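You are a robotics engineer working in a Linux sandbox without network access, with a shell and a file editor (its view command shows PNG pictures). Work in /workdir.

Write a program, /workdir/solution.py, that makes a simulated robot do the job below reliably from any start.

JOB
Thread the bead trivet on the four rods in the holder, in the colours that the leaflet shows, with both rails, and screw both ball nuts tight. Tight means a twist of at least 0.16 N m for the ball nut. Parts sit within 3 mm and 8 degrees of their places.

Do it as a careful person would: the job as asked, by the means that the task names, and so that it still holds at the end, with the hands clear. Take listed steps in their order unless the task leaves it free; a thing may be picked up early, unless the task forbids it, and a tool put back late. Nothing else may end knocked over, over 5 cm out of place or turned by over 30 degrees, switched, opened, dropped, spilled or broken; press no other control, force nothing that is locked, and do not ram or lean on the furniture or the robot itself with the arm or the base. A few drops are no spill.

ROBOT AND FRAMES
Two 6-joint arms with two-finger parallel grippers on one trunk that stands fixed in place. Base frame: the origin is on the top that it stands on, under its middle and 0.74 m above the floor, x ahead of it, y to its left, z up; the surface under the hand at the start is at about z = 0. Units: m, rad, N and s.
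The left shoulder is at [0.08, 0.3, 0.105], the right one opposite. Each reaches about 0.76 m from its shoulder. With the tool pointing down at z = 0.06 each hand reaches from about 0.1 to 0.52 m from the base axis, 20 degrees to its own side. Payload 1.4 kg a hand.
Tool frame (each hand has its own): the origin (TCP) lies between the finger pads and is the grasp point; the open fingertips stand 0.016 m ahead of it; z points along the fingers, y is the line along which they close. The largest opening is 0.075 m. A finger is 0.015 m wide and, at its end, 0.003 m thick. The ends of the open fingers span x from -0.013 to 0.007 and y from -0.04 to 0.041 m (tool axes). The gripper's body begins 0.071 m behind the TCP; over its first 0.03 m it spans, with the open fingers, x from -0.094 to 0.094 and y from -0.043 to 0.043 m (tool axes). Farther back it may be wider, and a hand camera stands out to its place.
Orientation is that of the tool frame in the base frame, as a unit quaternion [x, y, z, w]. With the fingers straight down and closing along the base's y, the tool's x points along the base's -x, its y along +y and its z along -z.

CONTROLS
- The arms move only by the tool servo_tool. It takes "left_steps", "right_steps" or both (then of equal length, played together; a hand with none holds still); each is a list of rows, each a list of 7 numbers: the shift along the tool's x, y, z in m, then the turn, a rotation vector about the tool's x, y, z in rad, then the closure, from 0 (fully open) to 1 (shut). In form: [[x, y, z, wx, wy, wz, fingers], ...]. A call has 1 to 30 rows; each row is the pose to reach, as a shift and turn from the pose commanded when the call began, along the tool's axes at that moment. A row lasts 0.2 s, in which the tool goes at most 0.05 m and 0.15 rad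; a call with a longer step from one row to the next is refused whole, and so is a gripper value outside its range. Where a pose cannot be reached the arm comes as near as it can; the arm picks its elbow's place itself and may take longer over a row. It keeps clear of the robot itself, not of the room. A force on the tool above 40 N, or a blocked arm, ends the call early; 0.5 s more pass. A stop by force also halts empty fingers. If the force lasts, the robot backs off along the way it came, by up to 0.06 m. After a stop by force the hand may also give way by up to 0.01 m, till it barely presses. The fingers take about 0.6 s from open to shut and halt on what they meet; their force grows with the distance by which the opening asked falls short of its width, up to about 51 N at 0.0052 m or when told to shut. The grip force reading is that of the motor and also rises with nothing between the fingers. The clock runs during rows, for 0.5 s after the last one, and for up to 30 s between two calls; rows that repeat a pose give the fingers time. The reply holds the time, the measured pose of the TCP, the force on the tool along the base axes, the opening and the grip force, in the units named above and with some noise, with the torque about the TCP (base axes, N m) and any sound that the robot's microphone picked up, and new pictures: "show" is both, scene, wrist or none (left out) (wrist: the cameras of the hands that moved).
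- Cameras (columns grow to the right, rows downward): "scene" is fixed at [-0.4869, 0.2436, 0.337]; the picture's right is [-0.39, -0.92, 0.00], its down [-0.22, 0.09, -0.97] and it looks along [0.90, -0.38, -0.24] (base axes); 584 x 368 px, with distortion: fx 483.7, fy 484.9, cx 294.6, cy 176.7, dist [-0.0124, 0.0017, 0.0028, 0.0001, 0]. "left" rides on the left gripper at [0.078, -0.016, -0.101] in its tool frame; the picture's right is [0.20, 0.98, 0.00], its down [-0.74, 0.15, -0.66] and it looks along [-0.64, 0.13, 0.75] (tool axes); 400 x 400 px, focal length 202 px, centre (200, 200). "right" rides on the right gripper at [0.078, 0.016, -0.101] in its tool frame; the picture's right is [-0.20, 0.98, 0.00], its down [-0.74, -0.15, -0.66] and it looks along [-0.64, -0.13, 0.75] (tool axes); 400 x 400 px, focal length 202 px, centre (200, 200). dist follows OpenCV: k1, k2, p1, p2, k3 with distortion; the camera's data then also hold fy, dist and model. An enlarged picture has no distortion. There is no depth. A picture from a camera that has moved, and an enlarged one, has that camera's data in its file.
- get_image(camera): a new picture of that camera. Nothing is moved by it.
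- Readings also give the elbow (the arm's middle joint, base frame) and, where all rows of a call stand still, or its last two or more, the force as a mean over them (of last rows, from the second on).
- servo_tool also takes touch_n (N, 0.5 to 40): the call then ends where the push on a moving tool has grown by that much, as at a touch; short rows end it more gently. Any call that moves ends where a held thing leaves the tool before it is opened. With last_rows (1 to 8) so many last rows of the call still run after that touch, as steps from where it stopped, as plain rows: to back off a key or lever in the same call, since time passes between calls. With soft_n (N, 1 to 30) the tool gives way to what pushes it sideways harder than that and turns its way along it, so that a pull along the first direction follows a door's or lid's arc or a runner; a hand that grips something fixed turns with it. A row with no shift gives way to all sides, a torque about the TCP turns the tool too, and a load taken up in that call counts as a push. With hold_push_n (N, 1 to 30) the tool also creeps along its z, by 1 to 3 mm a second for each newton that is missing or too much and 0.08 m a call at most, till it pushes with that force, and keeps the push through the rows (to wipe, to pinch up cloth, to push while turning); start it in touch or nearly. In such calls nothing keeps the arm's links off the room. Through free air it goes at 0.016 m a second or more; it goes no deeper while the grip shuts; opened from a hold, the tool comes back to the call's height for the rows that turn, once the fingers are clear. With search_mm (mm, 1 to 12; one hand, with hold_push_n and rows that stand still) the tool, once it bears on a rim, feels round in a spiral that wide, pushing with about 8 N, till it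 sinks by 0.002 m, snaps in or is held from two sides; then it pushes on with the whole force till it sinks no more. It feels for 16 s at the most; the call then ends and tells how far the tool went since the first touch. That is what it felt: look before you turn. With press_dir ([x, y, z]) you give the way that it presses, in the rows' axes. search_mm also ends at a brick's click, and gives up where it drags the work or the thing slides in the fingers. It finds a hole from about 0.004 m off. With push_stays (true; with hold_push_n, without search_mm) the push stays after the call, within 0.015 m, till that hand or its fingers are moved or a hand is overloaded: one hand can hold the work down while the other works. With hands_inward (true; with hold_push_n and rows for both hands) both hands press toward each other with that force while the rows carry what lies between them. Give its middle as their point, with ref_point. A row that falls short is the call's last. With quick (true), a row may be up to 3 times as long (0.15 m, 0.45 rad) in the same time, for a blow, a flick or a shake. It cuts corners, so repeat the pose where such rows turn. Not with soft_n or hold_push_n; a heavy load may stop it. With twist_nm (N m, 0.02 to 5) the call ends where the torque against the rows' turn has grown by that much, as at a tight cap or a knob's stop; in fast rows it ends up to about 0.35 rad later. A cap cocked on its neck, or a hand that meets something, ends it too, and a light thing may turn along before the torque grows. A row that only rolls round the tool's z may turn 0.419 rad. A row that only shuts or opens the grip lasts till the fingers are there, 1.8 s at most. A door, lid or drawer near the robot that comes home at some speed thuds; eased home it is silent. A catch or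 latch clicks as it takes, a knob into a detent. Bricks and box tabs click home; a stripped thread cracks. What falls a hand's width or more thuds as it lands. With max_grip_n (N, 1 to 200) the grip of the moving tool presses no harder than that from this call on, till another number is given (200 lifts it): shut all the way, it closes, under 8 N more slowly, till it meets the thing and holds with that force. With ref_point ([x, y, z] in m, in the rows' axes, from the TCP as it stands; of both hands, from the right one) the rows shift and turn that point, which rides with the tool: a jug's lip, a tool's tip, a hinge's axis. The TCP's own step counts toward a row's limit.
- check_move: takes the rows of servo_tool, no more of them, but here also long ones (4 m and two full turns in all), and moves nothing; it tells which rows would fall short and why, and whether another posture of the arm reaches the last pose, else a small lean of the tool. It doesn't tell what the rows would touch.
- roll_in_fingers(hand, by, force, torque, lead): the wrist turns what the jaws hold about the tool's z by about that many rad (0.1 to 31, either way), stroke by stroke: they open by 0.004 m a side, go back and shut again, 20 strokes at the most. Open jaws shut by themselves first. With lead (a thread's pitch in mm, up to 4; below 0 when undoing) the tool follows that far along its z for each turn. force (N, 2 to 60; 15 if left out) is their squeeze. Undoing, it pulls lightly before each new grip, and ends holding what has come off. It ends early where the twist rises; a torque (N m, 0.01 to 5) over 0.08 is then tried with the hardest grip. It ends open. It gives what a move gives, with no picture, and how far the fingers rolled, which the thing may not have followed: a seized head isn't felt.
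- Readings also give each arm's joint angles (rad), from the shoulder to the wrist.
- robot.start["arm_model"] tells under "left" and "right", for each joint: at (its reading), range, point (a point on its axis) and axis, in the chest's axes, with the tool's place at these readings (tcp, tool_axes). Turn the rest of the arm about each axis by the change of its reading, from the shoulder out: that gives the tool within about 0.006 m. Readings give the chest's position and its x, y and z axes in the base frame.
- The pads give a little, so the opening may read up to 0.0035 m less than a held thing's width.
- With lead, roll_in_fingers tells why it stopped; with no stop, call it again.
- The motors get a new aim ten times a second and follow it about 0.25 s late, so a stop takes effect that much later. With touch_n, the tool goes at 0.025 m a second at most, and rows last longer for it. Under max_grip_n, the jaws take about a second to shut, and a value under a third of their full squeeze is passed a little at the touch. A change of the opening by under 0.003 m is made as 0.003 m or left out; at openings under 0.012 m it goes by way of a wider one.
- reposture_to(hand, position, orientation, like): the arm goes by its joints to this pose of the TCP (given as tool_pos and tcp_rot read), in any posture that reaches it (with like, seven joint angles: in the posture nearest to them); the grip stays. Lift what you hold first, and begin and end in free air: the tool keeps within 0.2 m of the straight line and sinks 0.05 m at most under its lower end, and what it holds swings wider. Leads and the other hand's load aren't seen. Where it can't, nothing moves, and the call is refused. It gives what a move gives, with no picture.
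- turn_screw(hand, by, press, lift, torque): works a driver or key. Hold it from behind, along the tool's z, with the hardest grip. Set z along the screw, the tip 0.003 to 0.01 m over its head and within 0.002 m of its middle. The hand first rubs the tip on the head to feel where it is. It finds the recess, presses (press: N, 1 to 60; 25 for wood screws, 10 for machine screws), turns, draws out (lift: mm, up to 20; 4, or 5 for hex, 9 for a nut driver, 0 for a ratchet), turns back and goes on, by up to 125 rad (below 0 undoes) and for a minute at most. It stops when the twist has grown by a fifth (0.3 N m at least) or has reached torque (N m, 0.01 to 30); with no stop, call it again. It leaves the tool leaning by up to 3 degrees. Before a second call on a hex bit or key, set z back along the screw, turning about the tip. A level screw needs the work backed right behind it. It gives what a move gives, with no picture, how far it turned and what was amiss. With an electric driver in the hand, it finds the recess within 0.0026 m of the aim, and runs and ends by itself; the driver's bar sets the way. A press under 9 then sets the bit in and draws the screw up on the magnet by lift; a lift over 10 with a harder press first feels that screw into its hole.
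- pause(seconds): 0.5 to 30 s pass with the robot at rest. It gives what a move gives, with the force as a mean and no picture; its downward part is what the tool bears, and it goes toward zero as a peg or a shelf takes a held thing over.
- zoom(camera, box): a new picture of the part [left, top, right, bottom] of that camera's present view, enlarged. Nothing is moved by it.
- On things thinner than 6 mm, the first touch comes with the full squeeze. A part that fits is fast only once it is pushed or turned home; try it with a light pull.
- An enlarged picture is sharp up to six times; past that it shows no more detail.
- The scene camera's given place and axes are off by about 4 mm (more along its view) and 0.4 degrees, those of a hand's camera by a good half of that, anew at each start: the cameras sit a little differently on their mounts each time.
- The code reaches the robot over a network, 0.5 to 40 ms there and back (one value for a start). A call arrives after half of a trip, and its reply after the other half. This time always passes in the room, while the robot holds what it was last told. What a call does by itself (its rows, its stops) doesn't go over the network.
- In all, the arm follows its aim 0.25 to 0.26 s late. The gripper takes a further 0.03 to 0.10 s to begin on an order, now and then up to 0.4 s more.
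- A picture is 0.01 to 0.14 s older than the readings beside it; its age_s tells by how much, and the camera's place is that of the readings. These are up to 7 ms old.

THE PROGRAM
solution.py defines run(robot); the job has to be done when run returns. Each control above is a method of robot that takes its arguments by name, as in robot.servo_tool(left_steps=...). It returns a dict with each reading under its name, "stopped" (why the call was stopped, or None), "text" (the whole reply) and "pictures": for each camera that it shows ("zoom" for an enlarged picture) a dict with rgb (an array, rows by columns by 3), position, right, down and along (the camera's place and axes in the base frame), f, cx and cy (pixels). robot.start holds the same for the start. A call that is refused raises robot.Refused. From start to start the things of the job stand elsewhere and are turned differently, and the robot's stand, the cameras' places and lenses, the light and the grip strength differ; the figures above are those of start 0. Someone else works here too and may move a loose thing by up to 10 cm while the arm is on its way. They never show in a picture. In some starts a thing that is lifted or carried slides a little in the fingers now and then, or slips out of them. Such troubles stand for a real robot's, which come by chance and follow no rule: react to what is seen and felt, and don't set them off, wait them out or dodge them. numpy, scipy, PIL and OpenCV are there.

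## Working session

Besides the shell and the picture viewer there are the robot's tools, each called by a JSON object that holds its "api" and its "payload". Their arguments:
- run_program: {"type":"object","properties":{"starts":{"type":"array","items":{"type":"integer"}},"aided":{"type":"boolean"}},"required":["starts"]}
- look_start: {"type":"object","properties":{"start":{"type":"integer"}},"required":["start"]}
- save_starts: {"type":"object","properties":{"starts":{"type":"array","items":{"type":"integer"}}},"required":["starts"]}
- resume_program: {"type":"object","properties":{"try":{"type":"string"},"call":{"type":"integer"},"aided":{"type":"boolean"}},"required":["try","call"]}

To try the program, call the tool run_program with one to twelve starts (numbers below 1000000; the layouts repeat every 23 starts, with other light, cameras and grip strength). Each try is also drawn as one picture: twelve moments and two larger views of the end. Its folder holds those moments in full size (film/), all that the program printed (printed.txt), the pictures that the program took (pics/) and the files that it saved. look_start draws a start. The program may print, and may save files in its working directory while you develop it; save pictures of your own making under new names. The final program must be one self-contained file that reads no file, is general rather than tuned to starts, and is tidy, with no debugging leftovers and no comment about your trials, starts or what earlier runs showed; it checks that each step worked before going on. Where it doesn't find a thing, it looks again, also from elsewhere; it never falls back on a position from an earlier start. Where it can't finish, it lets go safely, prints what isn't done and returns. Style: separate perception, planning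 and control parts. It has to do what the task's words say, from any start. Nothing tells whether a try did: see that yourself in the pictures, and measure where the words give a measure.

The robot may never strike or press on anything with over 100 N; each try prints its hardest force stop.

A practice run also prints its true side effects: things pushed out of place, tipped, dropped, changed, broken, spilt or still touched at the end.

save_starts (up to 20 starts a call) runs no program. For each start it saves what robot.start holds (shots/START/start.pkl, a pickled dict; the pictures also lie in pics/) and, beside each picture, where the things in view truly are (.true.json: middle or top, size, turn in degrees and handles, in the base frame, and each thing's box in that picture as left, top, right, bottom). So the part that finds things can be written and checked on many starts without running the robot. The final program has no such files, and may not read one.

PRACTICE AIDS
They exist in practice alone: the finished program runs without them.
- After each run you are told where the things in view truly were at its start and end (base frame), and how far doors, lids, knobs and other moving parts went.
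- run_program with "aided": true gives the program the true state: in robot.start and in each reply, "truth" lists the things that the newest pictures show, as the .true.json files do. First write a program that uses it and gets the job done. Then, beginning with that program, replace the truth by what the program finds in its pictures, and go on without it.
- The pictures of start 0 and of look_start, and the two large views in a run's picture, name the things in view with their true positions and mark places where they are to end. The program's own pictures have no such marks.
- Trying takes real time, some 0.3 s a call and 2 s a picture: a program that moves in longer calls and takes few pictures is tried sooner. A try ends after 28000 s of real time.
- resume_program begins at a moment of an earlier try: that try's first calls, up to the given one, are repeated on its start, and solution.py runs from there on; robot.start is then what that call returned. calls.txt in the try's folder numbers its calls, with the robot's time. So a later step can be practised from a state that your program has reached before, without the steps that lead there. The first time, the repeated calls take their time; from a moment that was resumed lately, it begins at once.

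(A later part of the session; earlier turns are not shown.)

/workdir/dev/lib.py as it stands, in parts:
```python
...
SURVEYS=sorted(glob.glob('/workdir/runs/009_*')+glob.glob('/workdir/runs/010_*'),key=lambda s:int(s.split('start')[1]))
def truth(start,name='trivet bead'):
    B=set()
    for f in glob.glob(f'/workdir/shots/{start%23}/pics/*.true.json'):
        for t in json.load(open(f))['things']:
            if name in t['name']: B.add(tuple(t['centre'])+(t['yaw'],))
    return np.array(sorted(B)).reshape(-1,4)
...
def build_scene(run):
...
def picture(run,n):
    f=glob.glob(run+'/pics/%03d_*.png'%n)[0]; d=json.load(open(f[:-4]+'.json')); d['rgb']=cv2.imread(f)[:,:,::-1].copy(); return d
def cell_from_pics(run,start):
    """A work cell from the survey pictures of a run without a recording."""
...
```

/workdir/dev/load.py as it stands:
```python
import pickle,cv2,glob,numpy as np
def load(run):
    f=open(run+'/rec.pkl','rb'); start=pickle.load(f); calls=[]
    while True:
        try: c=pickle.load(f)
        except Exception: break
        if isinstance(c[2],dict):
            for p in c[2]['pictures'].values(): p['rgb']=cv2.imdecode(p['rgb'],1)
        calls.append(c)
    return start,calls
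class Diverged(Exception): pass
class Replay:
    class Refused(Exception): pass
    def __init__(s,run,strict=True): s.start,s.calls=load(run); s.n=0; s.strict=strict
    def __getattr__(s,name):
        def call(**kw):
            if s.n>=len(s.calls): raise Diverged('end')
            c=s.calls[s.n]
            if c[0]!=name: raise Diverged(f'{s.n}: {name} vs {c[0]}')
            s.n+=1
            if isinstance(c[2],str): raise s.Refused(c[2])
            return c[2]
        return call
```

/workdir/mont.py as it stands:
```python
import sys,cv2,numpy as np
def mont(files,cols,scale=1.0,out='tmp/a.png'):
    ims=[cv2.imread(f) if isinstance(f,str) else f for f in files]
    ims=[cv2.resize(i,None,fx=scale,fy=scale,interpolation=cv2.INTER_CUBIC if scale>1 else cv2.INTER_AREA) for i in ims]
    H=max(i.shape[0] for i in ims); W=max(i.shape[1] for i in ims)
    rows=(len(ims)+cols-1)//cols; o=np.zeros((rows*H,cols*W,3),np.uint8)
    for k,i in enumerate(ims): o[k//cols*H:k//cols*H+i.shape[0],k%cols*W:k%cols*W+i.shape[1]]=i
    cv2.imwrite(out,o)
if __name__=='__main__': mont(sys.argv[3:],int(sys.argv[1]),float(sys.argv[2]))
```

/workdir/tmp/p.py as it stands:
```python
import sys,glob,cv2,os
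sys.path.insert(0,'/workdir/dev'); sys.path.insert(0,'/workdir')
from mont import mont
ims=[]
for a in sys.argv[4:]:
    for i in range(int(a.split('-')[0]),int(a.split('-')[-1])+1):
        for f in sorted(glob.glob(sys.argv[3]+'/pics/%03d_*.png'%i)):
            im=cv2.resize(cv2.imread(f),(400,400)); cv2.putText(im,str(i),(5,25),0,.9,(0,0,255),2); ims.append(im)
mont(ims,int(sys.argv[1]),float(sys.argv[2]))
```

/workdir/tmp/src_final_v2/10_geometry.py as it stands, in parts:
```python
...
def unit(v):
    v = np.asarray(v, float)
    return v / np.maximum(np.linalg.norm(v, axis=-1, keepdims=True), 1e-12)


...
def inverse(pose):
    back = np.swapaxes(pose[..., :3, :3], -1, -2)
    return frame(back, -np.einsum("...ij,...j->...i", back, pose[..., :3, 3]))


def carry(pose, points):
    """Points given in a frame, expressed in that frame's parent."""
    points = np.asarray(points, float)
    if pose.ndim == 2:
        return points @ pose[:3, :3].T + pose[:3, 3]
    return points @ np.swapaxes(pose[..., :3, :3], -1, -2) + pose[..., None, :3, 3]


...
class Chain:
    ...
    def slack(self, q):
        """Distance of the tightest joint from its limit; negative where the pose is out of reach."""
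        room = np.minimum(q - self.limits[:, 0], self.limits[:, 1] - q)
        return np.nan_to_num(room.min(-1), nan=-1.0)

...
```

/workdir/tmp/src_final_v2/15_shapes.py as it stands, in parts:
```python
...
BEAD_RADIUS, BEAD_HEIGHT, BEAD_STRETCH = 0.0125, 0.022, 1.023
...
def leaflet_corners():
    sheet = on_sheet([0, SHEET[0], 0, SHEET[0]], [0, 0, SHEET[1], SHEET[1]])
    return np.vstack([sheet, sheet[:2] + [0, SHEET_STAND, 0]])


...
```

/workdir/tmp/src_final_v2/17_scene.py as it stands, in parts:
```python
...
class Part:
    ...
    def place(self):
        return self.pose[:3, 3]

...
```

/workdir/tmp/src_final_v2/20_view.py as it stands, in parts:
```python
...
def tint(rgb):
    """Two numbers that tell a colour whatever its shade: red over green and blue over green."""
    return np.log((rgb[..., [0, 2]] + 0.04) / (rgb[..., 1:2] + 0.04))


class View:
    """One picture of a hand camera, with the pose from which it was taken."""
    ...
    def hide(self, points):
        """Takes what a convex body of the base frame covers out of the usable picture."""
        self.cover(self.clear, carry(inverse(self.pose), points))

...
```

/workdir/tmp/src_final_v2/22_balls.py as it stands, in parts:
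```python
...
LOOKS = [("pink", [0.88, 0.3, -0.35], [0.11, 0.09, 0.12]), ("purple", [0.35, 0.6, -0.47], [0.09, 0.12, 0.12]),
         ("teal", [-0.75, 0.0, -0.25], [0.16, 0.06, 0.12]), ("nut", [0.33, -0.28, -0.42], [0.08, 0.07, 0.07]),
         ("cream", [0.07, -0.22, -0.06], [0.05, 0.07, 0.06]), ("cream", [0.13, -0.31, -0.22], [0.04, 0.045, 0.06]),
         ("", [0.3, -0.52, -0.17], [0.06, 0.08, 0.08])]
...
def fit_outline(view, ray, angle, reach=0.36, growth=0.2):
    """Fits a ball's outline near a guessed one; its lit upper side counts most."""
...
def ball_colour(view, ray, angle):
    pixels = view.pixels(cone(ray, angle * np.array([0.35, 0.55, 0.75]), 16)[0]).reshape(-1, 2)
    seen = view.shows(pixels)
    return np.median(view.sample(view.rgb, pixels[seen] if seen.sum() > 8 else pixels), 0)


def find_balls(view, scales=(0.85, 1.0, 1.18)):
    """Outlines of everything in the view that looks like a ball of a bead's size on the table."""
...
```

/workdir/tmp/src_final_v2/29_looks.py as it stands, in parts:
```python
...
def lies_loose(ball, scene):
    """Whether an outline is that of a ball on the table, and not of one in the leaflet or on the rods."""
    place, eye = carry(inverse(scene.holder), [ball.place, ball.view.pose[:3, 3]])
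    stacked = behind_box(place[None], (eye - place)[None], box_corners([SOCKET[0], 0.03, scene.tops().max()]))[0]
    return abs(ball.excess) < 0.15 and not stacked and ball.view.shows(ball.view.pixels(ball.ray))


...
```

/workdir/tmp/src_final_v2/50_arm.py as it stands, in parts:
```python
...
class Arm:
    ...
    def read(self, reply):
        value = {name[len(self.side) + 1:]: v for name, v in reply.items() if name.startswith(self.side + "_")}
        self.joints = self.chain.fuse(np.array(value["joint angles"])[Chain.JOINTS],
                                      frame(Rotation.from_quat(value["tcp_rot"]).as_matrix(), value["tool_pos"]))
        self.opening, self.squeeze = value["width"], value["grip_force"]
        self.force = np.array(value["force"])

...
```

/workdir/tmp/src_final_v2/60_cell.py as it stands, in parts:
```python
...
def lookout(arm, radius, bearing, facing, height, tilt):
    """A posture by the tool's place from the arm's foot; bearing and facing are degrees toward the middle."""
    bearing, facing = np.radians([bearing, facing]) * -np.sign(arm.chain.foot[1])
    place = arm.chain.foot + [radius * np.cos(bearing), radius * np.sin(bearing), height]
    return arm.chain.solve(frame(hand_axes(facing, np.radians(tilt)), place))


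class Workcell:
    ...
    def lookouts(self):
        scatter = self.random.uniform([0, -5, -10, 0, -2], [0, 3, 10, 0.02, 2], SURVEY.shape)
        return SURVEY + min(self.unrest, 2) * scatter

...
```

```bash
cd /workdir && cat src/50_arm.py; cat dev/lib.py
```

```text
# ======================================================================================
# Control
# ======================================================================================

class Setback(Exception):
    """A step did not work out."""


class Missing(Setback):
    """A part is not where it was thought to be."""


class NoChoice(Setback):
    """None of the planned ways will do."""


class Twisted(Setback):
    """A turn of the hand has met the torque that was to end it."""


@dataclass(eq=False)
class Load(Part):
    """A held part, in the tool's frame, and how often this hold may yet be tried on the rods."""
    chances: int = 0


SHOULDER = np.eye(6)[1]
MOST_ROWS = 30


def closure_for(opening):
    return float(np.clip(1 - opening / FULL_OPENING, 0, 1))


def as_rows(steps):
    """Relative poses as shifts and rotation vectors, which run on smoothly past a half turn."""
    turns = rotvec(steps[:, :3, :3])
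    for k in range(1, len(turns)):
        if np.linalg.norm(turns[k] - turns[k - 1]) > np.pi:
            turns[k] -= 2 * np.pi * unit(turns[k])
    return np.c_[steps[:, :3, 3], turns]


class Arm:
    """Moves one arm by its joints, making up for their friction, and takes its pictures."""

    FRICTION = np.array([[0.005, 0.019, 0.012, 0.012, 0.010, 0.009], [0.005, 0.019, 0.019, 0.012, 0.010, 0.009]])

    def __init__(self, robot, side):
        self.robot, self.side = robot, side
        self.chain = Chain(robot.start["arm_model"][side], np.array(robot.start["chest position"]))
        self.read(robot.start)
        picture = robot.start["pictures"][side]
        self.calibration = Calibration(self.chain, inverse(self.chain.forward(self.joints)) @ camera_pose(picture))
        self.focal, self.centre = picture["f"], np.array([picture["cx"], picture["cy"]])
        self.size = np.array(picture["rgb"].shape[1::-1])
        self.friction, self.settling = self.FRICTION.copy(), self.FRICTION[0] * 1.2
        self.closure, self.command, self.load = 0.0, self.joints, None
        self.rest()

    @property
    def tool(self):
        return self.calibration.tool(self.joints)

    @property
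    def holds(self):
        """Whether the fingers are as far apart as their load is wide."""
        return self.load is not None and abs(self.opening - width_of(self.load.kind) + 0.001) < 0.004

    def call(self, control, **arguments):
        try:
            return getattr(self.robot, control)(**arguments)
        except self.robot.Refused as refusal:
            raise Setback(f"the {self.side} arm refused a call: {refusal}") from refusal

    def read(self, reply):
        value = {name[len(self.side) + 1:]: v for name, v in reply.items() if name.startswith(self.side + "_")}
        self.joints = self.chain.fuse(np.array(value["joint angles"])[Chain.JOINTS],
                                      frame(Rotation.from_quat(value["tcp_rot"]).as_matrix(), value["tool_pos"]))
        self.opening, self.squeeze = value["width"], value["grip_force"]
        self.force = np.array(value["force"])

    def within_limits(self, q):
        return np.clip(q, self.chain.limits[:, 0] + 0.01, self.chain.limits[:, 1] - 0.01)

    def reposture(self, command):
        """Sends one joint command; returns whether it was taken, which it is not close to the robot's body."""
        pose = self.chain.forward(command)
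        with suppress(Setback):
            self.read(self.call("reposture_to", hand=self.side, position=pose[:3, 3].tolist(),
                                orientation=Rotation.from_matrix(pose[:3, :3]).as_quat().tolist(),
                                like=np.insert(command, 2, 0.0).tolist()))
            self.command = command
        return self.command is command

    def step_to(self, command):
        """Commands a posture close by, which the joints then take with the least tremor."""
        if not self.reposture(self.within_limits(command)):
            self.play([command] * 2)

    def rest(self):
        """Makes the present posture the commanded one, so that no joint creeps on."""
        self.command = self.joints
        self.reposture(self.within_limits(self.joints))

    def rows_between(self, start, goal):
        """Postures that lead from one to another in steps no longer than a row may be."""
        for count in itertools.count(1):
            postures = np.linspace(start, goal, count + 1)
            poses = self.chain.forward(postures)
            steps = as_rows(inverse(poses[:-1]) @ poses[1:]).reshape(count, 2, 3)
            if not (np.linalg.norm(steps, axis=2) > [0.044, 0.135]).any():
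                return postures[1:]

    def steps_to(self, postures, closure):
        """The argument by which a call is told to go through these postures."""
        steps = as_rows(inverse(self.chain.forward(self.command)) @ self.chain.forward(postures))
        return {self.side + "_steps": np.c_[steps, np.full(len(steps), closure)].tolist()}

    def barred(self, postures, opening):
        """Asks the robot, which keeps well clear of itself, to which of these postures it would not go in turn."""
        starts = np.vstack([self.command, postures[:-1]])
        lengths = np.abs(postures - starts).max(1) + 1e-3
        counts = 1 + (lengths / lengths.sum() * (MOST_ROWS - len(postures))).astype(int)
        rows = np.vstack([np.linspace(a, b, count + 1)[1:] for a, b, count in zip(starts, postures, counts)])
        verdict = self.call("check_move", **self.steps_to(rows, closure_for(opening)))["text"]
        short = re.search(r"fall short: row ([\d, ]*\d)", verdict)
        return sorted({np.searchsorted(np.cumsum(counts), int(row)) for row in short[1].split(",")}) if short else []

    def play(self, commands, **options):
        """Sends joint commands as rows of 0.2 s each."""
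        commands = self.within_limits(commands)
        rows = np.vstack([self.rows_between(*pair) for pair in zip([self.command, *commands], commands)])
        for first in range(0, len(rows), MOST_ROWS):
            part = rows[first:first + MOST_ROWS]
            reply = self.call("servo_tool", **self.steps_to(part, self.closure), **options)
            self.command = part[-1]
            self.read(reply)
            halt = reply["stopped"] or ("out of reach" in reply["text"] and "it fell short of a pose")
            if halt:
                self.rest()
                raise (Twisted if "torque grew" in halt else Setback)(f"the {self.side} arm was stopped: {halt}")

    def lead(self, change, least):
        """How far a command has to run ahead of each joint to move it that way."""
        return np.where(change > least, self.friction[0], np.where(change < -least, -self.friction[1], 0.0))

    def learn(self, change, rate=0.5):
        """Takes the friction of joints that have just slid from how far they trail their command."""
        for way, sign in enumerate((1, -1)):
            trail = np.clip(sign * (self.command - self.joints), -0.003, 2.2 * self.FRICTION[way])
            self.friction[way] += (sign * change > 0.012) * rate * (trail - self.friction[way])

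    def follow(self, postures, pace=0.035):
        """Goes straight from posture to posture, at most `pace` metres a row, easing into each."""
        commands, last = [], self.joints
        for goal in postures:
            step, change = gap_between(self.chain.forward(last), self.chain.forward(goal)), goal - last
            length = max(np.linalg.norm(step[:3]), 0.3 * np.linalg.norm(step[3:]),
                         0.25 * np.abs(change * JOINT_WEIGHTS).max())
            count = int(length / pace) + 1
            shares = np.arange(1, count + 1) / count
            if length > 0.06:
                shares = np.r_[0.3 / count, shares[:-1], 1 - 0.3 / count, 1.0]
            commands += list(last + shares[:, None] * change + self.lead(change, 0.004))
            last = goal
        self.play(commands + commands[-1:] * 2)
        self.learn(change, 0.3)

    def glide(self, goal, pace=0.012, **options):
        """Moves the tool along a straight line."""
        start, gap = self.tool, gap_between(self.tool, goal)
        count = int(max(np.linalg.norm(gap[:3]), 0.15 * np.linalg.norm(gap[3:])) / pace) + 1
        shares = np.arange(1, count + 1)[:, None] / count
        poses = frame(rot(shares * gap[3:]) @ start[:3, :3], start[:3, 3] + shares * gap[:3])
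        self.sweep(poses, 0.003 / count, **options)

    def sweep(self, poses, least=0.004, **options):
        """Takes the tool through these poses, one a row; joints that move less than `least` get no lead."""
        postures = self.calibration.joints(poses)
        postures = postures[self.chain.slack(postures) > -0.05]
        if not len(postures):
            raise Setback(f"the {self.side} arm cannot reach that far")
        commands = postures + self.lead(np.diff(np.vstack([self.joints, postures]), axis=0), least)
        self.play(list(commands) + [commands[-1]] * 2, **options)

    def come_to(self, goal, rate=0.6):
        """Comes down to a posture from the same side of every joint, so that play and friction repeat."""
        back = goal - [0.012, 0.016, 0.016, 0.02, 0.016, 0.016] - self.friction[1]
        if np.abs(goal - self.joints).max() > 0.06:
            self.play([back] * 2)
        else:
            self.step_to(back)
        self.step_to(goal + self.settling)
        self.play([self.command, self.command, goal])
        self.settling = np.clip(self.settling + rate * (goal - self.joints), -0.02, 0.05)

    def posture_for(self, tools):
        """The posture for a pose of the tool, or for the first of several that is in reach."""
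        postures = self.calibration.joints(np.reshape(tools, (-1, 4, 4)))
        postures = postures[self.chain.slack(postures) > 0.02]
        if not len(postures):
            raise Setback(f"the {self.side} arm cannot reach that pose")
        return postures[0]

    def swung(self, q, point, height):
        """The posture in which the shoulder alone has brought a point of the tool to a height."""
        for _ in range(2):
            rise = height - carry(self.calibration.tool(q), point)[2]
            q = q + SHOULDER * rise / self.chain.jacobian(q, point)[2, 1]
        return q

    def miss(self, goal, point):
        """By how much a point of the tool would miss its place in the goal if the shoulder swung it there."""
        there = self.swung(self.joints, point, carry(goal, point)[2])
        return gap_between(self.calibration.tool(there), goal, point)

    def aim(self, goal, point, gap, accept, tries=6):
        """Hovers so that a swing of the shoulder would bring the tool to the goal."""
        hover = self.swung(self.posture_for(goal), point, carry(goal, point)[2] + gap)
        for attempt in range(tries):
            self.come_to(hover, max(0.7 / (1 + attempt), 0.3))
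            if accept(self.miss(goal, point)):
                break

    def dip(self, point, height, pace=0.003):
        """Lowers or lifts a point of the tool with the shoulder alone: the other joints stay stuck."""
        start = self.joints
        change = self.swung(start, point, height) - start
        count = int(abs(height - carry(self.tool, point)[2]) / pace) + 1
        commands = start + np.arange(1, count + 1)[:, None] / count * change + self.lead(change, 0.001)
        self.play(list(commands) + [commands[-1]] * 2)

    def sink(self, point, height, tolerance):
        """Dips until the point is down, or something bears it."""
        if carry(self.tool, point)[2] > height + tolerance:
            self.dip(point, height)
        for _ in range(2):
            if carry(self.tool, point)[2] < height + tolerance or self.force[2] > 3.0:
                break
            more = self.swung(self.joints, point, height) - self.joints
            self.play(self.command + np.array([0.3, 0.6, 0.9, 0.9, 0.9])[:, None] * more)

    def open_to(self, opening, at_once=True):
        self.closure = closure_for(opening)
        for _ in range(3 * at_once):
            self.play([self.joints] * 2)
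            if self.opening > opening - 0.003:
                break

    def shut(self, force):
        self.closure = 1.0
        for _ in range(4):
            self.play([self.joints] * 4, max_grip_n=force)
            if self.squeeze > 0.7 * force or self.opening < 0.005:
                break

    def look(self):
        return View(self.call("get_image", camera=self.side)["pictures"][self.side], self.calibration, self.opening)

    def zoom(self, middle, half):
        """An enlarged picture round a pixel of the plain one."""
        half = int(np.clip(half, self.size.min() / 12, self.size.min() / 2))
        middle = np.clip(middle, half, self.size - half).round().astype(int)
        reply = self.call("zoom", camera=self.side, box=np.r_[middle - half, middle + half].tolist())
        return View(reply["pictures"]["zoom"], self.calibration, self.opening)

    def zoom_on(self, points, margin):
        """An enlarged picture that shows these points of the base frame, with a margin round them."""
        local = carry(inverse(self.calibration.camera(self.joints)), np.reshape(points, (-1, 3)))
        depth = np.maximum(local[:, 2:], 0.02)
        pixels, margins = local[:, :2] / depth * self.focal + self.centre, margin / depth * self.focal
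        low, high = np.clip([(pixels - margins).min(0), (pixels + margins).max(0)], 0, self.size)
        return self.zoom((low + high) / 2, (high - low).max() / 2)

    def close_up(self, kind, pose):
        points = carry(pose, box_corners(RAIL) if kind == "rail" else [middle_of(kind)])
        return self.zoom_on(points, 0.008 if kind == "rail" else 0.027)
import glob,sys,json,time,pickle
import os
if os.path.exists("/workdir/tmp/a.png"): os.remove("/workdir/tmp/a.png")
sys.path.insert(0,'/workdir/dev')
from load import *
from mont import mont
for _f in sorted(glob.glob('/workdir/src/*.py')): exec(compile(open(_f).read(),_f,'exec'))
def note(*w): pass
def checkpoint(j): pass
np.set_printoptions(precision=4,suppress=True,linewidth=170)
SURVEYS=sorted(glob.glob('/workdir/runs/009_*')+glob.glob('/workdir/runs/010_*'),key=lambda s:int(s.split('start')[1]))
def truth(start,name='trivet bead'):
    B=set()
    for f in glob.glob(f'/workdir/shots/{start%23}/pics/*.true.json'):
        for t in json.load(open(f))['things']:
            if name in t['name']: B.add(tuple(t['centre'])+(t['yaw'],))
    return np.array(sorted(B)).reshape(-1,4)
def cals(s):
    out={}
    for side in ['left','right']:
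        T=frame(Rotation.from_quat(s[side+'_tcp_rot']).as_matrix(),s[side+'_tool_pos'])
        out[side]=Calibration(Chain(s['arm_model'][side],np.array(s['chest position'])),inverse(T)@camera_pose(s['pictures'][side]))
    return out
def survey(run):
    s,calls=load(run); C=cals(s); V={'left':[],'right':[]}
    for n,kw,r in calls:
        if n in('get_image','zoom'):
            V[kw['camera']].append(View(list(r['pictures'].values())[0],C[kw['camera']],0.075))
    return C,V
def bgr(v,k=1): return cv2.resize((v.rgb[:,:,::-1]*255).astype(np.uint8),None,fx=k,fy=k,interpolation=cv2.INTER_CUBIC)
def drawball(im,b,k=1,col=(0,0,255),txt=None):
    uv=b.view.pixels(cone(b.ray,[b.angle],32)[0])[:,0]*k-.5
    cv2.polylines(im,[(uv*16).astype(np.int32)],True,col,1,cv2.LINE_AA,4)
    if txt: cv2.putText(im,txt,tuple(uv.max(0).astype(int)),0,0.35,(255,0,0),1)
def calibrated(run):
    C,V=survey(run); cal=pickle.load(open(run+'/cal.pkl','rb'))
    for side,c in C.items():
        c.values=cal[side]
        for v in V[side]: v.pose=c.camera(v.joints)
    return C,V
def drawedges(im,v,pose,edges,k=1,col=(0,0,255)):
    e=edges(carry(inverse(pose),v.pose[:3,3]))
    for u in v.project(carry(pose,e[:,:3]))*k-.5:
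        if abs(u).max()<5000: cv2.circle(im,tuple((u*16).round().astype(int)),12,col,-1,cv2.LINE_AA,4)
def build_scene(run):
    import os
    C,V=calibrated(run); views=V['left']+V['right']
    if os.path.exists(run+'/scene.pkl'):
        H,L,P=pickle.load(open(run+'/scene.pkl','rb')); return C,V,Scene(H,L,[Part(*p) for p in P])
    L=find_standing(LEAFLET_PATTERN,views)[0][1]; H=find_standing(HOLDER_PATTERN,views)[0][1]
    for v in views: v.hide(carry(L,leaflet_corners()))
    P=[('rail',T) for s,T in find_standing(RAIL_PATTERN,views)[:2]]
    G=group([b for v in views for b in find_balls(v) if abs(b.excess)<.15],.03)
    for k in COLOURS+('nut',):
        for g in sorted([g for g in G if g[0].kind==k],key=lambda g:-sum(b.support/b.distance**2 for b in g))[:2 if k=='nut' else 4]:
            P.append((k,frame(None,g[0].place-middle_of(k))))
    pickle.dump((H,L,P),open(run+'/scene.pkl','wb')); return C,V,Scene(H,L,[Part(*p) for p in P])
def tilt_of(g): return int(round(np.degrees(np.arctan2(inverse(g.hold)[0,2],-inverse(g.hold)[2,2]))))
class Run:
    """Views of a recorded run, with the survey's calibration."""
    def __init__(s,run):
        import os
        s.start,s.calls=load(run); s.C=cals(s.start); s.V={}; w={'left':.075,'right':.075}; s.w={}
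        for i,(n,kw,r) in enumerate(s.calls):
            if not isinstance(r,dict): continue
            for k in w: w[k]=r.get(k+'_width',w[k])
            if n in('get_image','zoom') and kw['camera']!='scene': s.w[i]=w[kw['camera']]
        if os.path.exists(run+'/cal.pkl'):
            for k,v in pickle.load(open(run+'/cal.pkl','rb')).items(): s.C[k].values=v
        else:
            calibrate(list(s.C.values()),[b for i in sorted(s.w)[:20] for b in find_balls(s.view(i))]); pickle.dump({k:c.values for k,c in s.C.items()},open(run+'/cal.pkl','wb'))
    def view(s,i):
        n,kw,r=s.calls[i]; return View(list(r['pictures'].values())[0],s.C[kw['camera']],s.w[i])
    def holder(s,run):
        if not os.path.exists(run+'/holder.pkl'):
            pickle.dump(find_standing(HOLDER_PATTERN,[s.view(i) for i in sorted(s.w)[:24]])[0][1],open(run+'/holder.pkl','wb'))
        return pickle.load(open(run+'/holder.pkl','rb'))

def _build(x):
    if isinstance(x, tuple) and len(x) == 2 and isinstance(x[1], dict):
        o = object.__new__(globals()[x[0]]); o.__dict__.update({k: _build(v) for k, v in x[1].items()})
        if x[0] == 'Arm': o.chain = o.calibration.chain
        return o
    return [_build(v) for v in x] if isinstance(x, list) else x
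class Try:
    """A recorded try with the job's own calibration; calls are numbered as in log.txt."""
    def __init__(s,run,ck=None):
        s.run=run; s.start,calls=load(run); n0=s.start.get('first_call',0); s.calls={n0+1+i:c for i,c in enumerate(calls)}
        s.cks=sorted(int(f.split('ck_')[1][:-4]) for f in glob.glob(run+'/ck_*.pkl')); s.ck=ck
        s.w={}; w={'left':s.start.get('left_width',.075),'right':s.start.get('right_width',.075)}
        for i,(n,kw,r) in s.calls.items():
            if not isinstance(r,dict): continue
            for k in w: w[k]=r.get(k+'_width',w[k])
            if n in('get_image','zoom') and kw['camera']!='scene': s.w[i]=w[kw['camera']]
    def job(s,i=10**9):
        c=[k for k in s.cks if k<=i]
        return _build(pickle.load(open(s.run+'/ck_%d.pkl'%c[-1] if c else s.ck or s.run+'/ck_%d.pkl'%s.cks[0],'rb')))
    def view(s,i,job=None):
        n,kw,r=s.calls[i]; job=job or s.job(i)
        return View(list(r['pictures'].values())[0],getattr(job,'cell',job).arms[kw['camera']=='right'].calibration,s.w[i])
    def joints(s,i,side):
        j=s.job(i); a=getattr(j,'cell',j).arms[side=='right']; a.read(s.calls[i][2]); return a.joints
def commands(T,side,first=None):
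    """call -> (commanded joints per row, joints reached)"""
    job=T.job(min(T.calls)); arm=getattr(job,'cell',job).arms[side=='right']; out={}; P=arm.chain.forward(arm.command)
    for i,(n,kw,r) in T.calls.items():
        if not isinstance(r,dict): continue
        if n=='reposture_to' and kw['hand']==side: P=frame(Rotation.from_quat(kw['orientation']).as_matrix(),kw['position'])
        if n=='servo_tool' and side+'_steps' in kw:
            rows=np.array(kw[side+'_steps']); Ps=P@frame(rot(rows[:,3:6]),rows[:,:3]); P=Ps[-1]; arm.read(r); out[i]=(arm.chain.solve(Ps),arm.joints)
    return out

ROWS='pink purple purple pink cream pink pink cream teal cream cream teal purple teal teal purple'.split()
def fake_cell(run):
    C,V,scene=build_scene(run); cell=object.__new__(Workcell); cell.arms=[]
    for side in ('left','right'):
        a=object.__new__(Arm); a.side=side; a.calibration=C[side]; a.chain=C[side].chain; a.load=None; cell.arms.append(a)
    scene.bare=bare_table(V['left']+V['right']); cell.scene=scene; cell.sighted={}; cell.unrest=0; cell.random=np.random.default_rng(0)
    return cell

def picture(run,n):
    f=glob.glob(run+'/pics/%03d_*.png'%n)[0]; d=json.load(open(f[:-4]+'.json')); d['rgb']=cv2.imread(f)[:,:,::-1].copy(); return d
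def cell_from_pics(run,start):
    """A work cell from the survey pictures of a run without a recording."""
    s=pickle.load(open('/workdir/shots/%d/start.pkl'%start,'rb')); C=cals(s)
    ns=sorted(int(f.split('/')[-1].split('_')[0]) for f in glob.glob(run+'/pics/*.png'))[3:27]
    cell=object.__new__(Workcell); cell.arms=[]; views=[]
    for side,part in (('left',ns[:12]),('right',ns[12:])):
        a=object.__new__(Arm); a.side=side; a.calibration=C[side]; a.chain=C[side].chain; a.load=None; cell.arms.append(a)
        V=[View(picture(run,n),C[side],.075) for n in part]; C[side].mount=find_mount([v for v in V if v.focal<300]); views+=V
    balls=[b for v in views for b in find_balls(v)]; print('misfit',calibrate(list(C.values()),balls))
    for v in views: v.pose=v.calibration.camera(v.joints)
    cell.scene=Scene(find_standing(HOLDER_PATTERN,views)[0][1],find_standing(LEAFLET_PATTERN,views)[0][1],[]); cell.take_stock(views,balls)
    cell.sighted={}; cell.unrest=0; cell.random=np.random.default_rng(0)
    return cell
```

{"api": "save_starts", "payload": {"starts": [55,46,54,89]}}

```text
shots/55: start.pkl, pics/000_scene.true.json, pics/000_right.true.json, pics/000_left.true.json
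shots/46: start.pkl, pics/000_scene.true.json, pics/000_right.true.json, pics/000_left.true.json
shots/54: start.pkl, pics/000_scene.true.json, pics/000_right.true.json, pics/000_left.true.json
shots/89: start.pkl, pics/000_scene.true.json, pics/000_right.true.json, pics/000_left.true.json
```

```bash
cd /workdir && cat src/62_skills.py; grep -n "def lies_loose" -A18 src/*.py
```

```text
# ---------------------------------------------------------------- taking and setting down

GRIP_FORCE = 25


def sight_part(cell, arm, part):
    """Makes sure from above that a part lies where and as it was thought to."""
    expected = part.pose
    cell.locate(arm, part)
    gap = gap_between(expected, part.pose)
    if np.linalg.norm(gap[:3]) > 0.018 or np.linalg.norm(gap[3:]) > 0.15:
        raise Setback(f"the {part.kind} part has moved")
    view = cell.measure(arm, part, 0.005)
    if part.kind in COLOURS or part.kind in cell.scene.dropped - {"rail"}:
        axis = hole_axis(view, part.kind, part.pose)
        note("  stands %.0f" % np.degrees(angle_between(axis, part.pose[:3, 2])))
        if angle_between(axis, part.pose[:3, 2]) > SLANT:
            part.pose = tipped(part.kind, part.pose, UP if angle_between(axis, UP) < SLANT else axis)
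            raise Setback(f"the {part.kind} part lies another way up")


def pick(cell, move):
    arm, part, grip = move.arm, move.part, move.take.grip
    to_tool, pinch = inverse(part.pose) @ move.take.tool, carry(grip.approach, middle_of(part.kind))
    arm.open_to(grip.opening(part.kind), at_once=False)
    cell.travel(arm, arm.posture_for(withdrawn(move.take.tool, STANDOFF)))
    sight_part(cell, arm, part)
    for _ in range(3):
        arm.aim(part.pose @ to_tool, pinch, 0.02, lambda miss: np.linalg.norm(miss[:3]) < 0.0012, tries=3)
        cell.measure(arm, part, 0.003)
        note("  at", arm.miss(part.pose @ to_tool, pinch) * 1e3, "elbow %.2f" % arm.joints[2])
        if np.linalg.norm(arm.miss(part.pose @ to_tool, pinch)[:3]) < 0.0018:
            break
    goal = part.pose @ to_tool
    arm.sink(pinch, carry(goal, pinch)[2], 0.001)
    note("  down", gap_between(arm.tool, goal, pinch) * 1e3, arm.force)
    if part.kind == "rail" and not grip.direct:
        # Leaning jaws meet the table early when they are wide; half shut, they go deeper.
        arm.open_to(release_opening("rail"))
        arm.sink(pinch, carry(goal, pinch)[2], 0.001)
        note("  deeper", gap_between(arm.tool, goal, pinch) * 1e3, arm.force, arm.opening * 1e3)
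    hold = grip.hold if part.kind == "rail" else inverse(arm.tool) @ part.pose
    hold = shifted(hold, carry(hold, middle_of(part.kind)) * [0, -1, 0])
    arm.load = Load(part.kind, hold, chances=3 * move.direct)
    cell.scene.loose.remove(part)
    arm.shut(GRIP_FORCE)
    # A rail that is hemmed in may only swivel square once it is lifted.
    askew = part.kind == "rail" and 0 < arm.opening - width_of("rail") < 0.015
    if not (arm.holds or askew):
        raise Setback(f"the {arm.side} hand has missed its part")
    arm.glide(withdrawn(goal, STANDOFF))
    cell.measure_load(arm)
    note("  held", gap_between(grip.hold, arm.load.pose, middle_of(part.kind))[:3] * 1e3, arm.opening)


def set_down(cell, arm, put):
    kind, middle = arm.load.kind, middle_of(arm.load.kind)
    cell.travel(arm, arm.posture_for(withdrawn(put.tool, STANDOFF)))
    with suppress(Setback):
        cell.measure_load(arm)
    if not arm.holds:
        raise Setback(f"the {arm.side} hand has lost its part")
    goal = shifted(put.tool, carry(put.part, middle) - carry(put.tool, arm.load.middle))
    arm.glide(shifted(goal, 0.008 * UP))
    arm.sink(arm.load.middle, carry(put.part, middle)[2] - 0.003, 0.001)
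    note("  set", gap_between(arm.tool, goal, arm.load.middle) * 1e3, arm.force)
    cell.scene.loose.append(Part(kind, put.part))
    arm.load = None
    arm.open_to(put.grip.opening(kind))
    arm.glide(withdrawn(arm.tool, STANDOFF))


def let_go(arm):
    """Lowers the held part where it is until something bears it, and leaves it there."""
    load, arm.load = arm.load, None
    with suppress(Setback):
        arm.glide(shifted(arm.tool, (middle_of(load.kind) - carry(arm.tool, load.middle)) * UP), touch_n=5)
    arm.open_to(TURNING_OPENING)
    arm.glide(withdrawn(arm.tool, STANDOFF))


def back_off(cell, arm):
    """Lets go of what is not the arm's load, and leaves any narrow place the way it was entered."""
    if arm.load:
        arm.shut(GRIP_FORCE)
    if not arm.holds and arm.closure == 1.0:
        arm.open_to(TURNING_OPENING)
    spheres = moved(arm.load.pose, part_spheres(arm.load.kind)) if arm.holds else None
    if cell.space(arm).clearance(arm.joints, arm.opening, spheres)[0] < 0.012:
        if arm.holds:
            arm.dip(np.zeros(3), arm.tool[2, 3] + 0.025)
        else:
            arm.glide(withdrawn(arm.tool, 0.03))


# ---------------------------------------------------------------- threading

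def off_rods(cell, arm, rods):
    """Where the held part's underside is from the tips of its rods, in the holder's axes."""
    return carry(inverse(cell.scene.holder) @ arm.tool, arm.load.place) - mouth_of(rods)


def line_up(cell, arm, rods, entry):
    """Hovers with the held part so that a swing of the shoulder will set it on its rods."""
    load, scene = arm.load, cell.scene
    reach = ROD_TIPS[-1, 0] if load.kind == "rail" else 0.0
    gap = 0.007 + 0.4 * (ROD_TIPS[:, 2].max() - mouth_of(rods)[2])
    allowed = 0.0013 if load.kind in COLOURS else 0.0008

    def goal():
        return scene.holder @ entry @ inverse(load.pose)

    def size(miss):
        return max(np.linalg.norm(miss[:3]) + reach * abs(miss[5]), 0.03 * np.linalg.norm(miss[3:5]))

    def sight(doubt):
        cell.sight_holder(arm, doubt)
        if load.chances < 0:
            raise Setback(f"the {load.kind} part has rolled in the fingers")

    aside = np.array([0.022, -0.032, 0.0] if load.kind == "rail" else [0.0]) * np.sign(arm.calibration.mount[1, 3])
    above = shifted(goal(), (HOVER + 0.008) * UP) @ frame(None, np.outer(aside, [0, 1, 0]))
    above = arm.posture_for(above)
    cell.travel(arm, above)
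    arm.come_to(arm.posture_for(shifted(arm.calibration.tool(above), -0.008 * UP)), 0.7)
    sight(0.005)
    for _ in range(4):
        arm.aim(goal(), load.place, gap, lambda miss: size(miss) < 0.6 * allowed)
        note("  aimed", arm.miss(goal(), load.place) * 1e3)
        sight(0.001)
        note("  miss", arm.miss(goal(), load.place) * 1e3)
        if size(arm.miss(goal(), load.place)) < allowed:
            return
    if size(arm.miss(goal(), load.place)) > 2 * allowed:
        raise Setback(f"the {load.kind} part does not come to rest over its rod")


def slip_on(cell, arm, rods):
    """Lowers the held part onto its rods; a nut is pressed onto the thread and started on it."""
    load, scene = arm.load, cell.scene
    tips = carry(scene.holder, mouth_of(rods))[2]
    with suppress(Setback):
        if load.kind == "nut":
            arm.dip(load.place, tips - 0.011)
        else:
            arm.sink(load.place, tips - sinking(load.kind), 0.003)
        cell.sight_holder(arm, 0.002, hanging=False)
    offset = off_rods(cell, arm, rods)
    note("  sunk", offset * 1e3, arm.force)
    # A nut hardly sinks, and one that has caught would lift the whole trivet: only a plain miss is taken back.
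    sunk = -offset[2] < 0.009 if load.kind == "nut" else -offset[2] > 0.0045
    if np.hypot(*offset[:2]) > 0.005 or not sunk:
        raise Setback(f"the {load.kind} part has not gone onto its rod")
    if load.kind == "nut":
        axis = frame(scene.holder[:3, :3], carry(arm.tool, load.place))
        with suppress(Setback):
            arm.sweep(spun(shifted(arm.tool, -0.004 * UP), axis, -np.linspace(0, FIRST_TURN, 13)[1:]))


def thread(cell, arm, rods, entry):
    """Puts the held part on its rods, and looks whether it is there when it has left the fingers."""
    kind, scene = arm.load.kind, cell.scene
    try:
        line_up(cell, arm, rods, entry)
        slip_on(cell, arm, rods)
    except Setback:
        arm.shut(GRIP_FORCE)
        if arm.holds or np.hypot(*off_rods(cell, arm, rods)[:2]) > 0.01:
            raise
    there, arm.load = arm.holds, None
    scene.threaded.append((kind, rods))
    with suppress(Setback):
        arm.open_to(release_opening(kind))
        arm.glide(withdrawn(arm.tool, 0.03))
        seen = shows_threaded(cell.sight_holder(arm, 0.002), scene)
        there = there if seen is None else seen
    if not there:
        scene.threaded.pop()
        scene.dropped.add(kind)
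        raise Missing(f"the {kind} part is not on its rod")


# ---------------------------------------------------------------- screwing a nut down

# A stroke is given by its grip (N), the torque that ends it (N m) and its turn in a row (rad).
RUNNING = (28, 0.11, 0.125)
TIGHTENING = [(45, 0.25, 0.04)] * 2 + [(60, 0.23, 0.04)] * 2 + [(60, 0.2, 0.04)] * 4
NUT_TRAVEL = 0.0065


def turn_nut(stroke, nut, grip, twist, step, press=0.0005):
    """One stroke, and the way back with open fingers; returns after what turn the torque ended it, or inf."""
    arm = stroke.arm
    arm.shut(grip)
    if abs(arm.opening - width_of("nut") + 0.001) > 0.005:
        raise Setback("the fingers have missed the nut")
    start, bound = stroke.reached(nut.pose, arm.tool), False
    try:
        arm.sweep(stroke.arc(shifted(nut.pose, -press * UP), start, stroke.last, step), twist_nm=twist)
    except Twisted:
        bound = True
    end = stroke.reached(nut.pose, arm.tool)
    note("  stroke %.0f" % np.degrees(start - end), bound, "w %.1f g %.0f" % (arm.opening * 1e3, arm.squeeze), (inverse(nut.pose) @ arm.tool @ stroke.hold)[:3, 3] * 1e3, arm.force)
    nut.pose = shifted(nut.pose, -(start - end) / (2 * np.pi) * THREAD_LEAD * UP)
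    arm.open_to(TURNING_OPENING)
    arm.sweep(stroke.arc(nut.pose, end, stroke.first, 0.125))
    return start - end if bound else np.inf


def close_in(cell, stroke, seat):
    """Brings the open fingers round the nut, at the start of the stroke; returns the nut."""
    arm, scene = stroke.arm, cell.scene
    cell.recall_holder(arm)
    arm.open_to(TURNING_OPENING, at_once=False)
    above = withdrawn(stroke.tool(scene.holder @ seat, stroke.middle), np.array([STANDOFF, 0.035, 0.025]))
    cell.travel(arm, arm.posture_for(above))
    with suppress(Setback):
        cell.sight_holder(arm, 0.005)
    nut = Part("nut", scene.holder @ shifted(seat, NUT_TRAVEL / 2 * UP))
    cell.measure(arm, nut, 0.003)
    arm.glide(withdrawn(stroke.tool(nut.pose, stroke.middle), 0.015))
    cell.measure(arm, nut, 0.002)
    arm.glide(stroke.tool(nut.pose, stroke.middle), pace=0.005)
    arm.sweep(stroke.arc(nut.pose, stroke.middle, stroke.first, 0.125))
    return nut


def screw_down(cell):
    """Runs the last threaded nut down its rod, then turns it firmly until it stands a tight twist at once."""
    scene, seat = cell.scene, cell.scene.stack()[-1].pose
    stroke = cell.choose(nut_strokes(cell.spaces, scene.holder @ seat), "turn the nut")
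    note("== screw", stroke.arm.side, np.degrees([stroke.first, stroke.last]))
    nut = close_in(cell, stroke, seat)
    most = (NUT_TRAVEL / THREAD_LEAD + 1) * 2 * np.pi / (stroke.first - stroke.last)
    for count in range(int(most) + 1):
        if count % 3 == 0:
            with suppress(Setback):
                cell.measure(stroke.arm, nut, 0.002)
        if turn_nut(stroke, nut, *RUNNING, press=0.003 if count < 3 else 0.0005) < np.inf:
            break
    stops = 0
    for firmly in TIGHTENING:
        with suppress(Setback):
            cell.measure(stroke.arm, nut, 0.002)
        turn = turn_nut(stroke, nut, *firmly)
        stops = stops + 1 if turn < np.inf else 0
        if stops >= 2 and turn < 0.35:
            break
    stroke.arm.sweep(stroke.arc(nut.pose, stroke.first, stroke.middle, 0.125))
    stroke.arm.glide(withdrawn(stroke.arm.tool, 0.03))
    cell.sight_holder(stroke.arm, 0.003)
    cell.measure(stroke.arm, nut, 0.002)
    gap = carry(inverse(scene.holder @ seat), nut.place)[2]
    note("  nut gap %.1f strokes %d stops %d" % (gap * 1e3, count, stops))
    if stops < 2 or (gap > 0.002 and count < 0.6 * most):
        raise Setback("the nut is not down and tight")
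src/29_looks.py:45:def lies_loose(ball, scene):
src/29_looks.py-46-    """Whether an outline is that of a ball on the table, and not of one in the leaflet or on the rods."""
src/29_looks.py-47-    place, eye = carry(inverse(scene.holder), [ball.place, ball.view.pose[:3, 3]])
src/29_looks.py-48-    stacked = behind_box(place[None], (eye - place)[None], box_corners([SOCKET[0], 0.03, scene.tops().max()]))[0]
src/29_looks.py-49-    return abs(ball.excess) < 0.15 and not stacked and ball.view.shows(ball.view.pixels(ball.ray))
src/29_looks.py-50-
src/29_looks.py-51-
src/29_looks.py-52-def fit_holder(views, scene, doubt):
src/29_looks.py-53-    """The holder's pose in the views; doubt is how far the rods' tips may be from where they were last seen."""
src/29_looks.py-54-    spread = np.diag(np.r_[np.full(3, 1.5 * doubt + 0.002), np.full(3, doubt)])
src/29_looks.py-55-    spread[3:, :3] = np.cross(ROD_TIPS.mean(0), spread[:3, :3].T).T
src/29_looks.py-56-    return fit_edges(views, partial(holder_edges, scene.stack()), scene.holder, spread)
src/29_looks.py-57-
src/29_looks.py-58-
src/29_looks.py-59-def colour_share(view, scene):
src/29_looks.py-60-    """What share of the last threaded bead's place shows its colour; None if the place is out of sight."""
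src/29_looks.py-61-    *others, bead = scene.stack()
src/29_looks.py-62-    eye = carry(inverse(scene.holder), view.pose[:3, 3])
src/29_looks.py-63-    normals = DIRECTIONS[::10]
```

```bash
cd /workdir && cat > tmp/c55.py <<'E'
exec(open('/workdir/dev/lib.py').read())
run='runs/037_start55'
cell=cell_from_pics(run,55)
print([(p.kind,*(p.place[:2]*1e3).round().astype(int).tolist()) for p in cell.scene.loose])
creams=[p for p in cell.scene.loose if p.kind=='cream']
part=min(creams,key=lambda p:p.place[1])
ns=sorted(int(f.split('/')[-1].split('_')[0]) for f in glob.glob(run+'/pics/*_right.png'))
ns=[n for n in ns if 640<n<9700]
print(ns)
for n in ns:
    v=View(picture(run,n),cell.arms[1].calibration,.04)
    local=carry(inverse(v.pose),part.middle)
    if np.linalg.norm(local)>.2: continue
    ray,angle=unit(local),np.arcsin(BEAD_RADIUS/np.linalg.norm(local))
    b=fit_outline(v,ray,angle)
    if b is None: continue
    rgb=ball_colour(v,b.ray,b.angle); look=np.r_[tint(rgb),0.3*np.log(rgb[1]+.04)]
    print(n,b.kind,'sup %.2f'%b.support,'ex %.2f'%b.excess,(b.place-part.middle)*1e3,look,[(k,round(np.linalg.norm((look-u)/s),1)) for k,u,s in LOOKS[3:]])
for arm in cell.arms:
    for u in (0,1,2):
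        cell.unrest=u
        print(arm.side,u,np.array([arm.chain.slack(lookout(arm,*s)) for s in cell.lookouts()]))
E
python3 tmp/c55.py
```

```text
misfit 0.0013876571871498198
[('rail', 257, 267), ('rail', 609, -323), ('nut', 241, -98), ('nut', 457, -79), ('pink', 219, -4), ('pink', 374, -254), ('pink', 106, 115), ('pink', 448, -333), ('purple', 258, 34), ('purple', 221, 73), ('purple', 143, 75), ('purple', 446, -409), ('teal', 334, -291), ('teal', 409, -370), ('teal', 410, -293), ('teal', 484, -372), ('cream', 183, 113), ('cream', 181, 36), ('cream', 372, -331), ('cream', 145, 152)]
[647, 679, 682, 685, 688, 693, 698, 705, 2414, 2417, 3652, 4202, 5306, 5910, 6461, 6466, 6473, 6503, 7836, 8412, 9117, 9638, 9644, 9678]
647 nut sup 0.85 ex 0.00 [ 4.1249 -0.5537 -3.8   ] [ 0.1541 -0.2935 -0.3828] [('nut', np.float64(2.3)), ('cream', np.float64(5.7)), ('cream', np.float64(2.8)), ('', np.float64(4.6))]
705 nut sup 0.71 ex 0.01 [ 3.129  -1.5503 -3.8   ] [ 0.1417 -0.3163 -0.4043] [('nut', np.float64(2.4)), ('cream', np.float64(6.1)), ('cream', np.float64(3.1)), ('', np.float64(4.7))]
4202 nut sup 1.00 ex 0.01 [-0.7875 -3.2931 -3.8   ] [ 0.1702 -0.3204 -0.4227] [('nut', np.float64(2.1)), ('cream', np.float64(6.5)), ('cream', np.float64(3.5)), ('', np.float64(4.6))]
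6473 cream sup 0.99 ex 0.01 [0.4861 1.8029 0.    ] [ 0.174  -0.3014 -0.3144] [('nut', np.float64(2.5)), ('cream', np.float64(4.9)), ('cream', np.float64(1.9)), ('', np.float64(3.9))]
9678  sup 0.10 ex -0.27 [-3.7116 -3.6707 -0.    ] [ 0.3203 -0.3633 -0.2661] [('nut', np.float64(2.5)), ('cream', np.float64(6.4)), ('cream', np.float64(5.0)), ('', np.float64(2.3))]
left 0 [0.0791 0.0909 0.0791 0.0775 0.0775 0.0775]
left 1 [0.0208 0.012  0.0464 0.0894 0.0548 0.0284]
left 2 [-0.0298 -0.003  -0.0633 -0.1086 -0.0579  0.068 ]
right 0 [0.0789 0.0907 0.0789 0.0773 0.0773 0.0773]
right 1 [ 0.0321  0.0713  0.024  -0.0051  0.0567  0.0566]
right 2 [-0.0446 -0.0841 -0.0529 -0.0922  0.0821 -0.0624]
```

```bash
cd /workdir && cat > tmp/cn.py <<'E'
exec(open('/workdir/dev/lib.py').read())
from multiprocessing import Pool
def one(run):
    C,V,scene=build_scene(run); views=V['left']+V['right']
    for v in views: v.hide(carry(scene.leaflet,leaflet_corners()))
    balls=[b for v in views for b in find_balls(v) if b.kind in('cream','nut') and lies_loose(b,scene)]
    T=truth(int(run.split('start')[1]))
    cl=[]
    for b in sorted(balls,key=lambda b:b.distance):
        c=[g for g in cl if np.linalg.norm((g[0].place-b.place)[:2])<.02]
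        (c[0].append(b) if c else cl.append([b]))
    out=[]
    for g in cl:
        w={k:sum(b.support/b.distance**2 for b in g if b.kind==k) for k in('cream','nut')}
        isb=len(T) and np.linalg.norm(T[:,:2]-g[0].place[:2],axis=1).min()<.02
        out.append('%s c%.0f n%.0f'%('B' if isb else '-',w['cream'],w['nut']))
    return run[-7:]+' | '.join(out)
with Pool(2) as p:
    for r in p.imap(one,SURVEYS): print(r,flush=True)
E
OMP_NUM_THREADS=1 python3 tmp/cn.py; for r in runs/035_* runs/037_start{46,54,89}; do echo $r $(awk '{ if ($4!=p) {if (p=="check_move" && n>3) printf "%s:%s ", s, n; s=$1; n=0; p=$4}; n++ }' $r/calls.txt); done
```

```text
_start0B c22 n0 | B c39 n0 | - c0 n64 | B c39 n0 | B c32 n0 | - c3 n18
_start2B c31 n0 | B c58 n0 | B c44 n0 | B c76 n0 | - c0 n39 | - c0 n38
_start4B c39 n0 | B c62 n0 | - c0 n63 | - c0 n78 | B c53 n0 | B c15 n0
_start7B c24 n0 | B c46 n0 | - c0 n63 | - c0 n67 | - c32 n0 | B c29 n0
_start8B c51 n0 | - c0 n55 | B c56 n0 | B c51 n0 | - c0 n29 | B c13 n0
_start9B c46 n0 | B c58 n0 | - c0 n74 | B c52 n0 | B c36 n0 | - c3 n20
start11B c35 n0 | B c37 n0 | B c23 n0 | - c0 n36 | B c17 n0 | - c0 n31
start12B c37 n0 | B c56 n0 | - c0 n71 | B c45 n0 | B c19 n0 | - c0 n27
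start15B c57 n0 | B c25 n0 | - c11 n15 | - c0 n35 | B c13 n0 | B c8 n0
start16B c41 n0 | B c58 n0 | B c58 n0 | - c0 n51 | B c32 n0 | - c0 n28
start18B c58 n0 | - c0 n70 | B c50 n0 | B c40 n0 | - c0 n67 | B c54 n0
start19B c22 n0 | B c60 n0 | B c41 n0 | B c52 n0 | - c0 n71 | - c6 n0 | - c0 n35
runs/035_start20 43:4 139:5 145:23
runs/035_start21
runs/035_start43 43:7 127:6 134:26
runs/035_start66 43:6 150:5 156:26
runs/037_start46
runs/037_start54
runs/037_start89 406:6 813:20
```

```bash
cd /workdir && ls runs/037_start46/pics | grep png | sort -n | tail -95 | tr '\n' ' '
```

```text
778_left.png 779_zoom.png 783_zoom.png 787_zoom.png 793_zoom.png 794_zoom.png 798_zoom.png 799_zoom.png 801_zoom.png 802_zoom.png 805_zoom.png 812_right.png 813_zoom.png 820_zoom.png 828_zoom.png 833_zoom.png 844_left.png 845_zoom.png 855_zoom.png 859_zoom.png 864_zoom.png 870_zoom.png 871_zoom.png 878_zoom.png 879_zoom.png 881_zoom.png 882_zoom.png 886_zoom.png 892_right.png 893_zoom.png 900_zoom.png 904_zoom.png 910_zoom.png 911_zoom.png 918_zoom.png 919_zoom.png 929_zoom.png 930_zoom.png 932_zoom.png 933_zoom.png 938_zoom.png 941_zoom.png 942_zoom.png 944_zoom.png 947_zoom.png 960_zoom.png 974_zoom.png 988_zoom.png 1001_zoom.png 1015_zoom.png 1025_zoom.png 1031_zoom.png 1040_zoom.png 1041_zoom.png 1045_right.png 1049_right.png 1055_right.png 1056_zoom.png 1060_zoom.png 1064_zoom.png 1068_zoom.png 1074_zoom.png 1075_zoom.png 1085_zoom.png 1087_zoom.png 1091_zoom.png 1092_zoom.png 1099_zoom.png 1100_zoom.png 1104_zoom.png 1105_zoom.png 1107_zoom.png 1108_zoom.png 1117_zoom.png 1118_zoom.png 1137_zoom.png 1138_zoom.png 1142_zoom.png 1143_zoom.png 1145_zoom.png 1146_zoom.png 1150_zoom.png 1153_zoom.png 1154_zoom.png 1156_zoom.png 1159_zoom.png 1173_zoom.png 1187_zoom.png 1200_zoom.png 1214_zoom.png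 1227_zoom.png 1233_zoom.png 1239_zoom.png 1247_zoom.png 1248_zoom.png 
```

```bash
cd /workdir && python3 tmp/p.py 6 0.6 runs/037_start46 1031-1159 1239-1248
```

```text
(no output)
```

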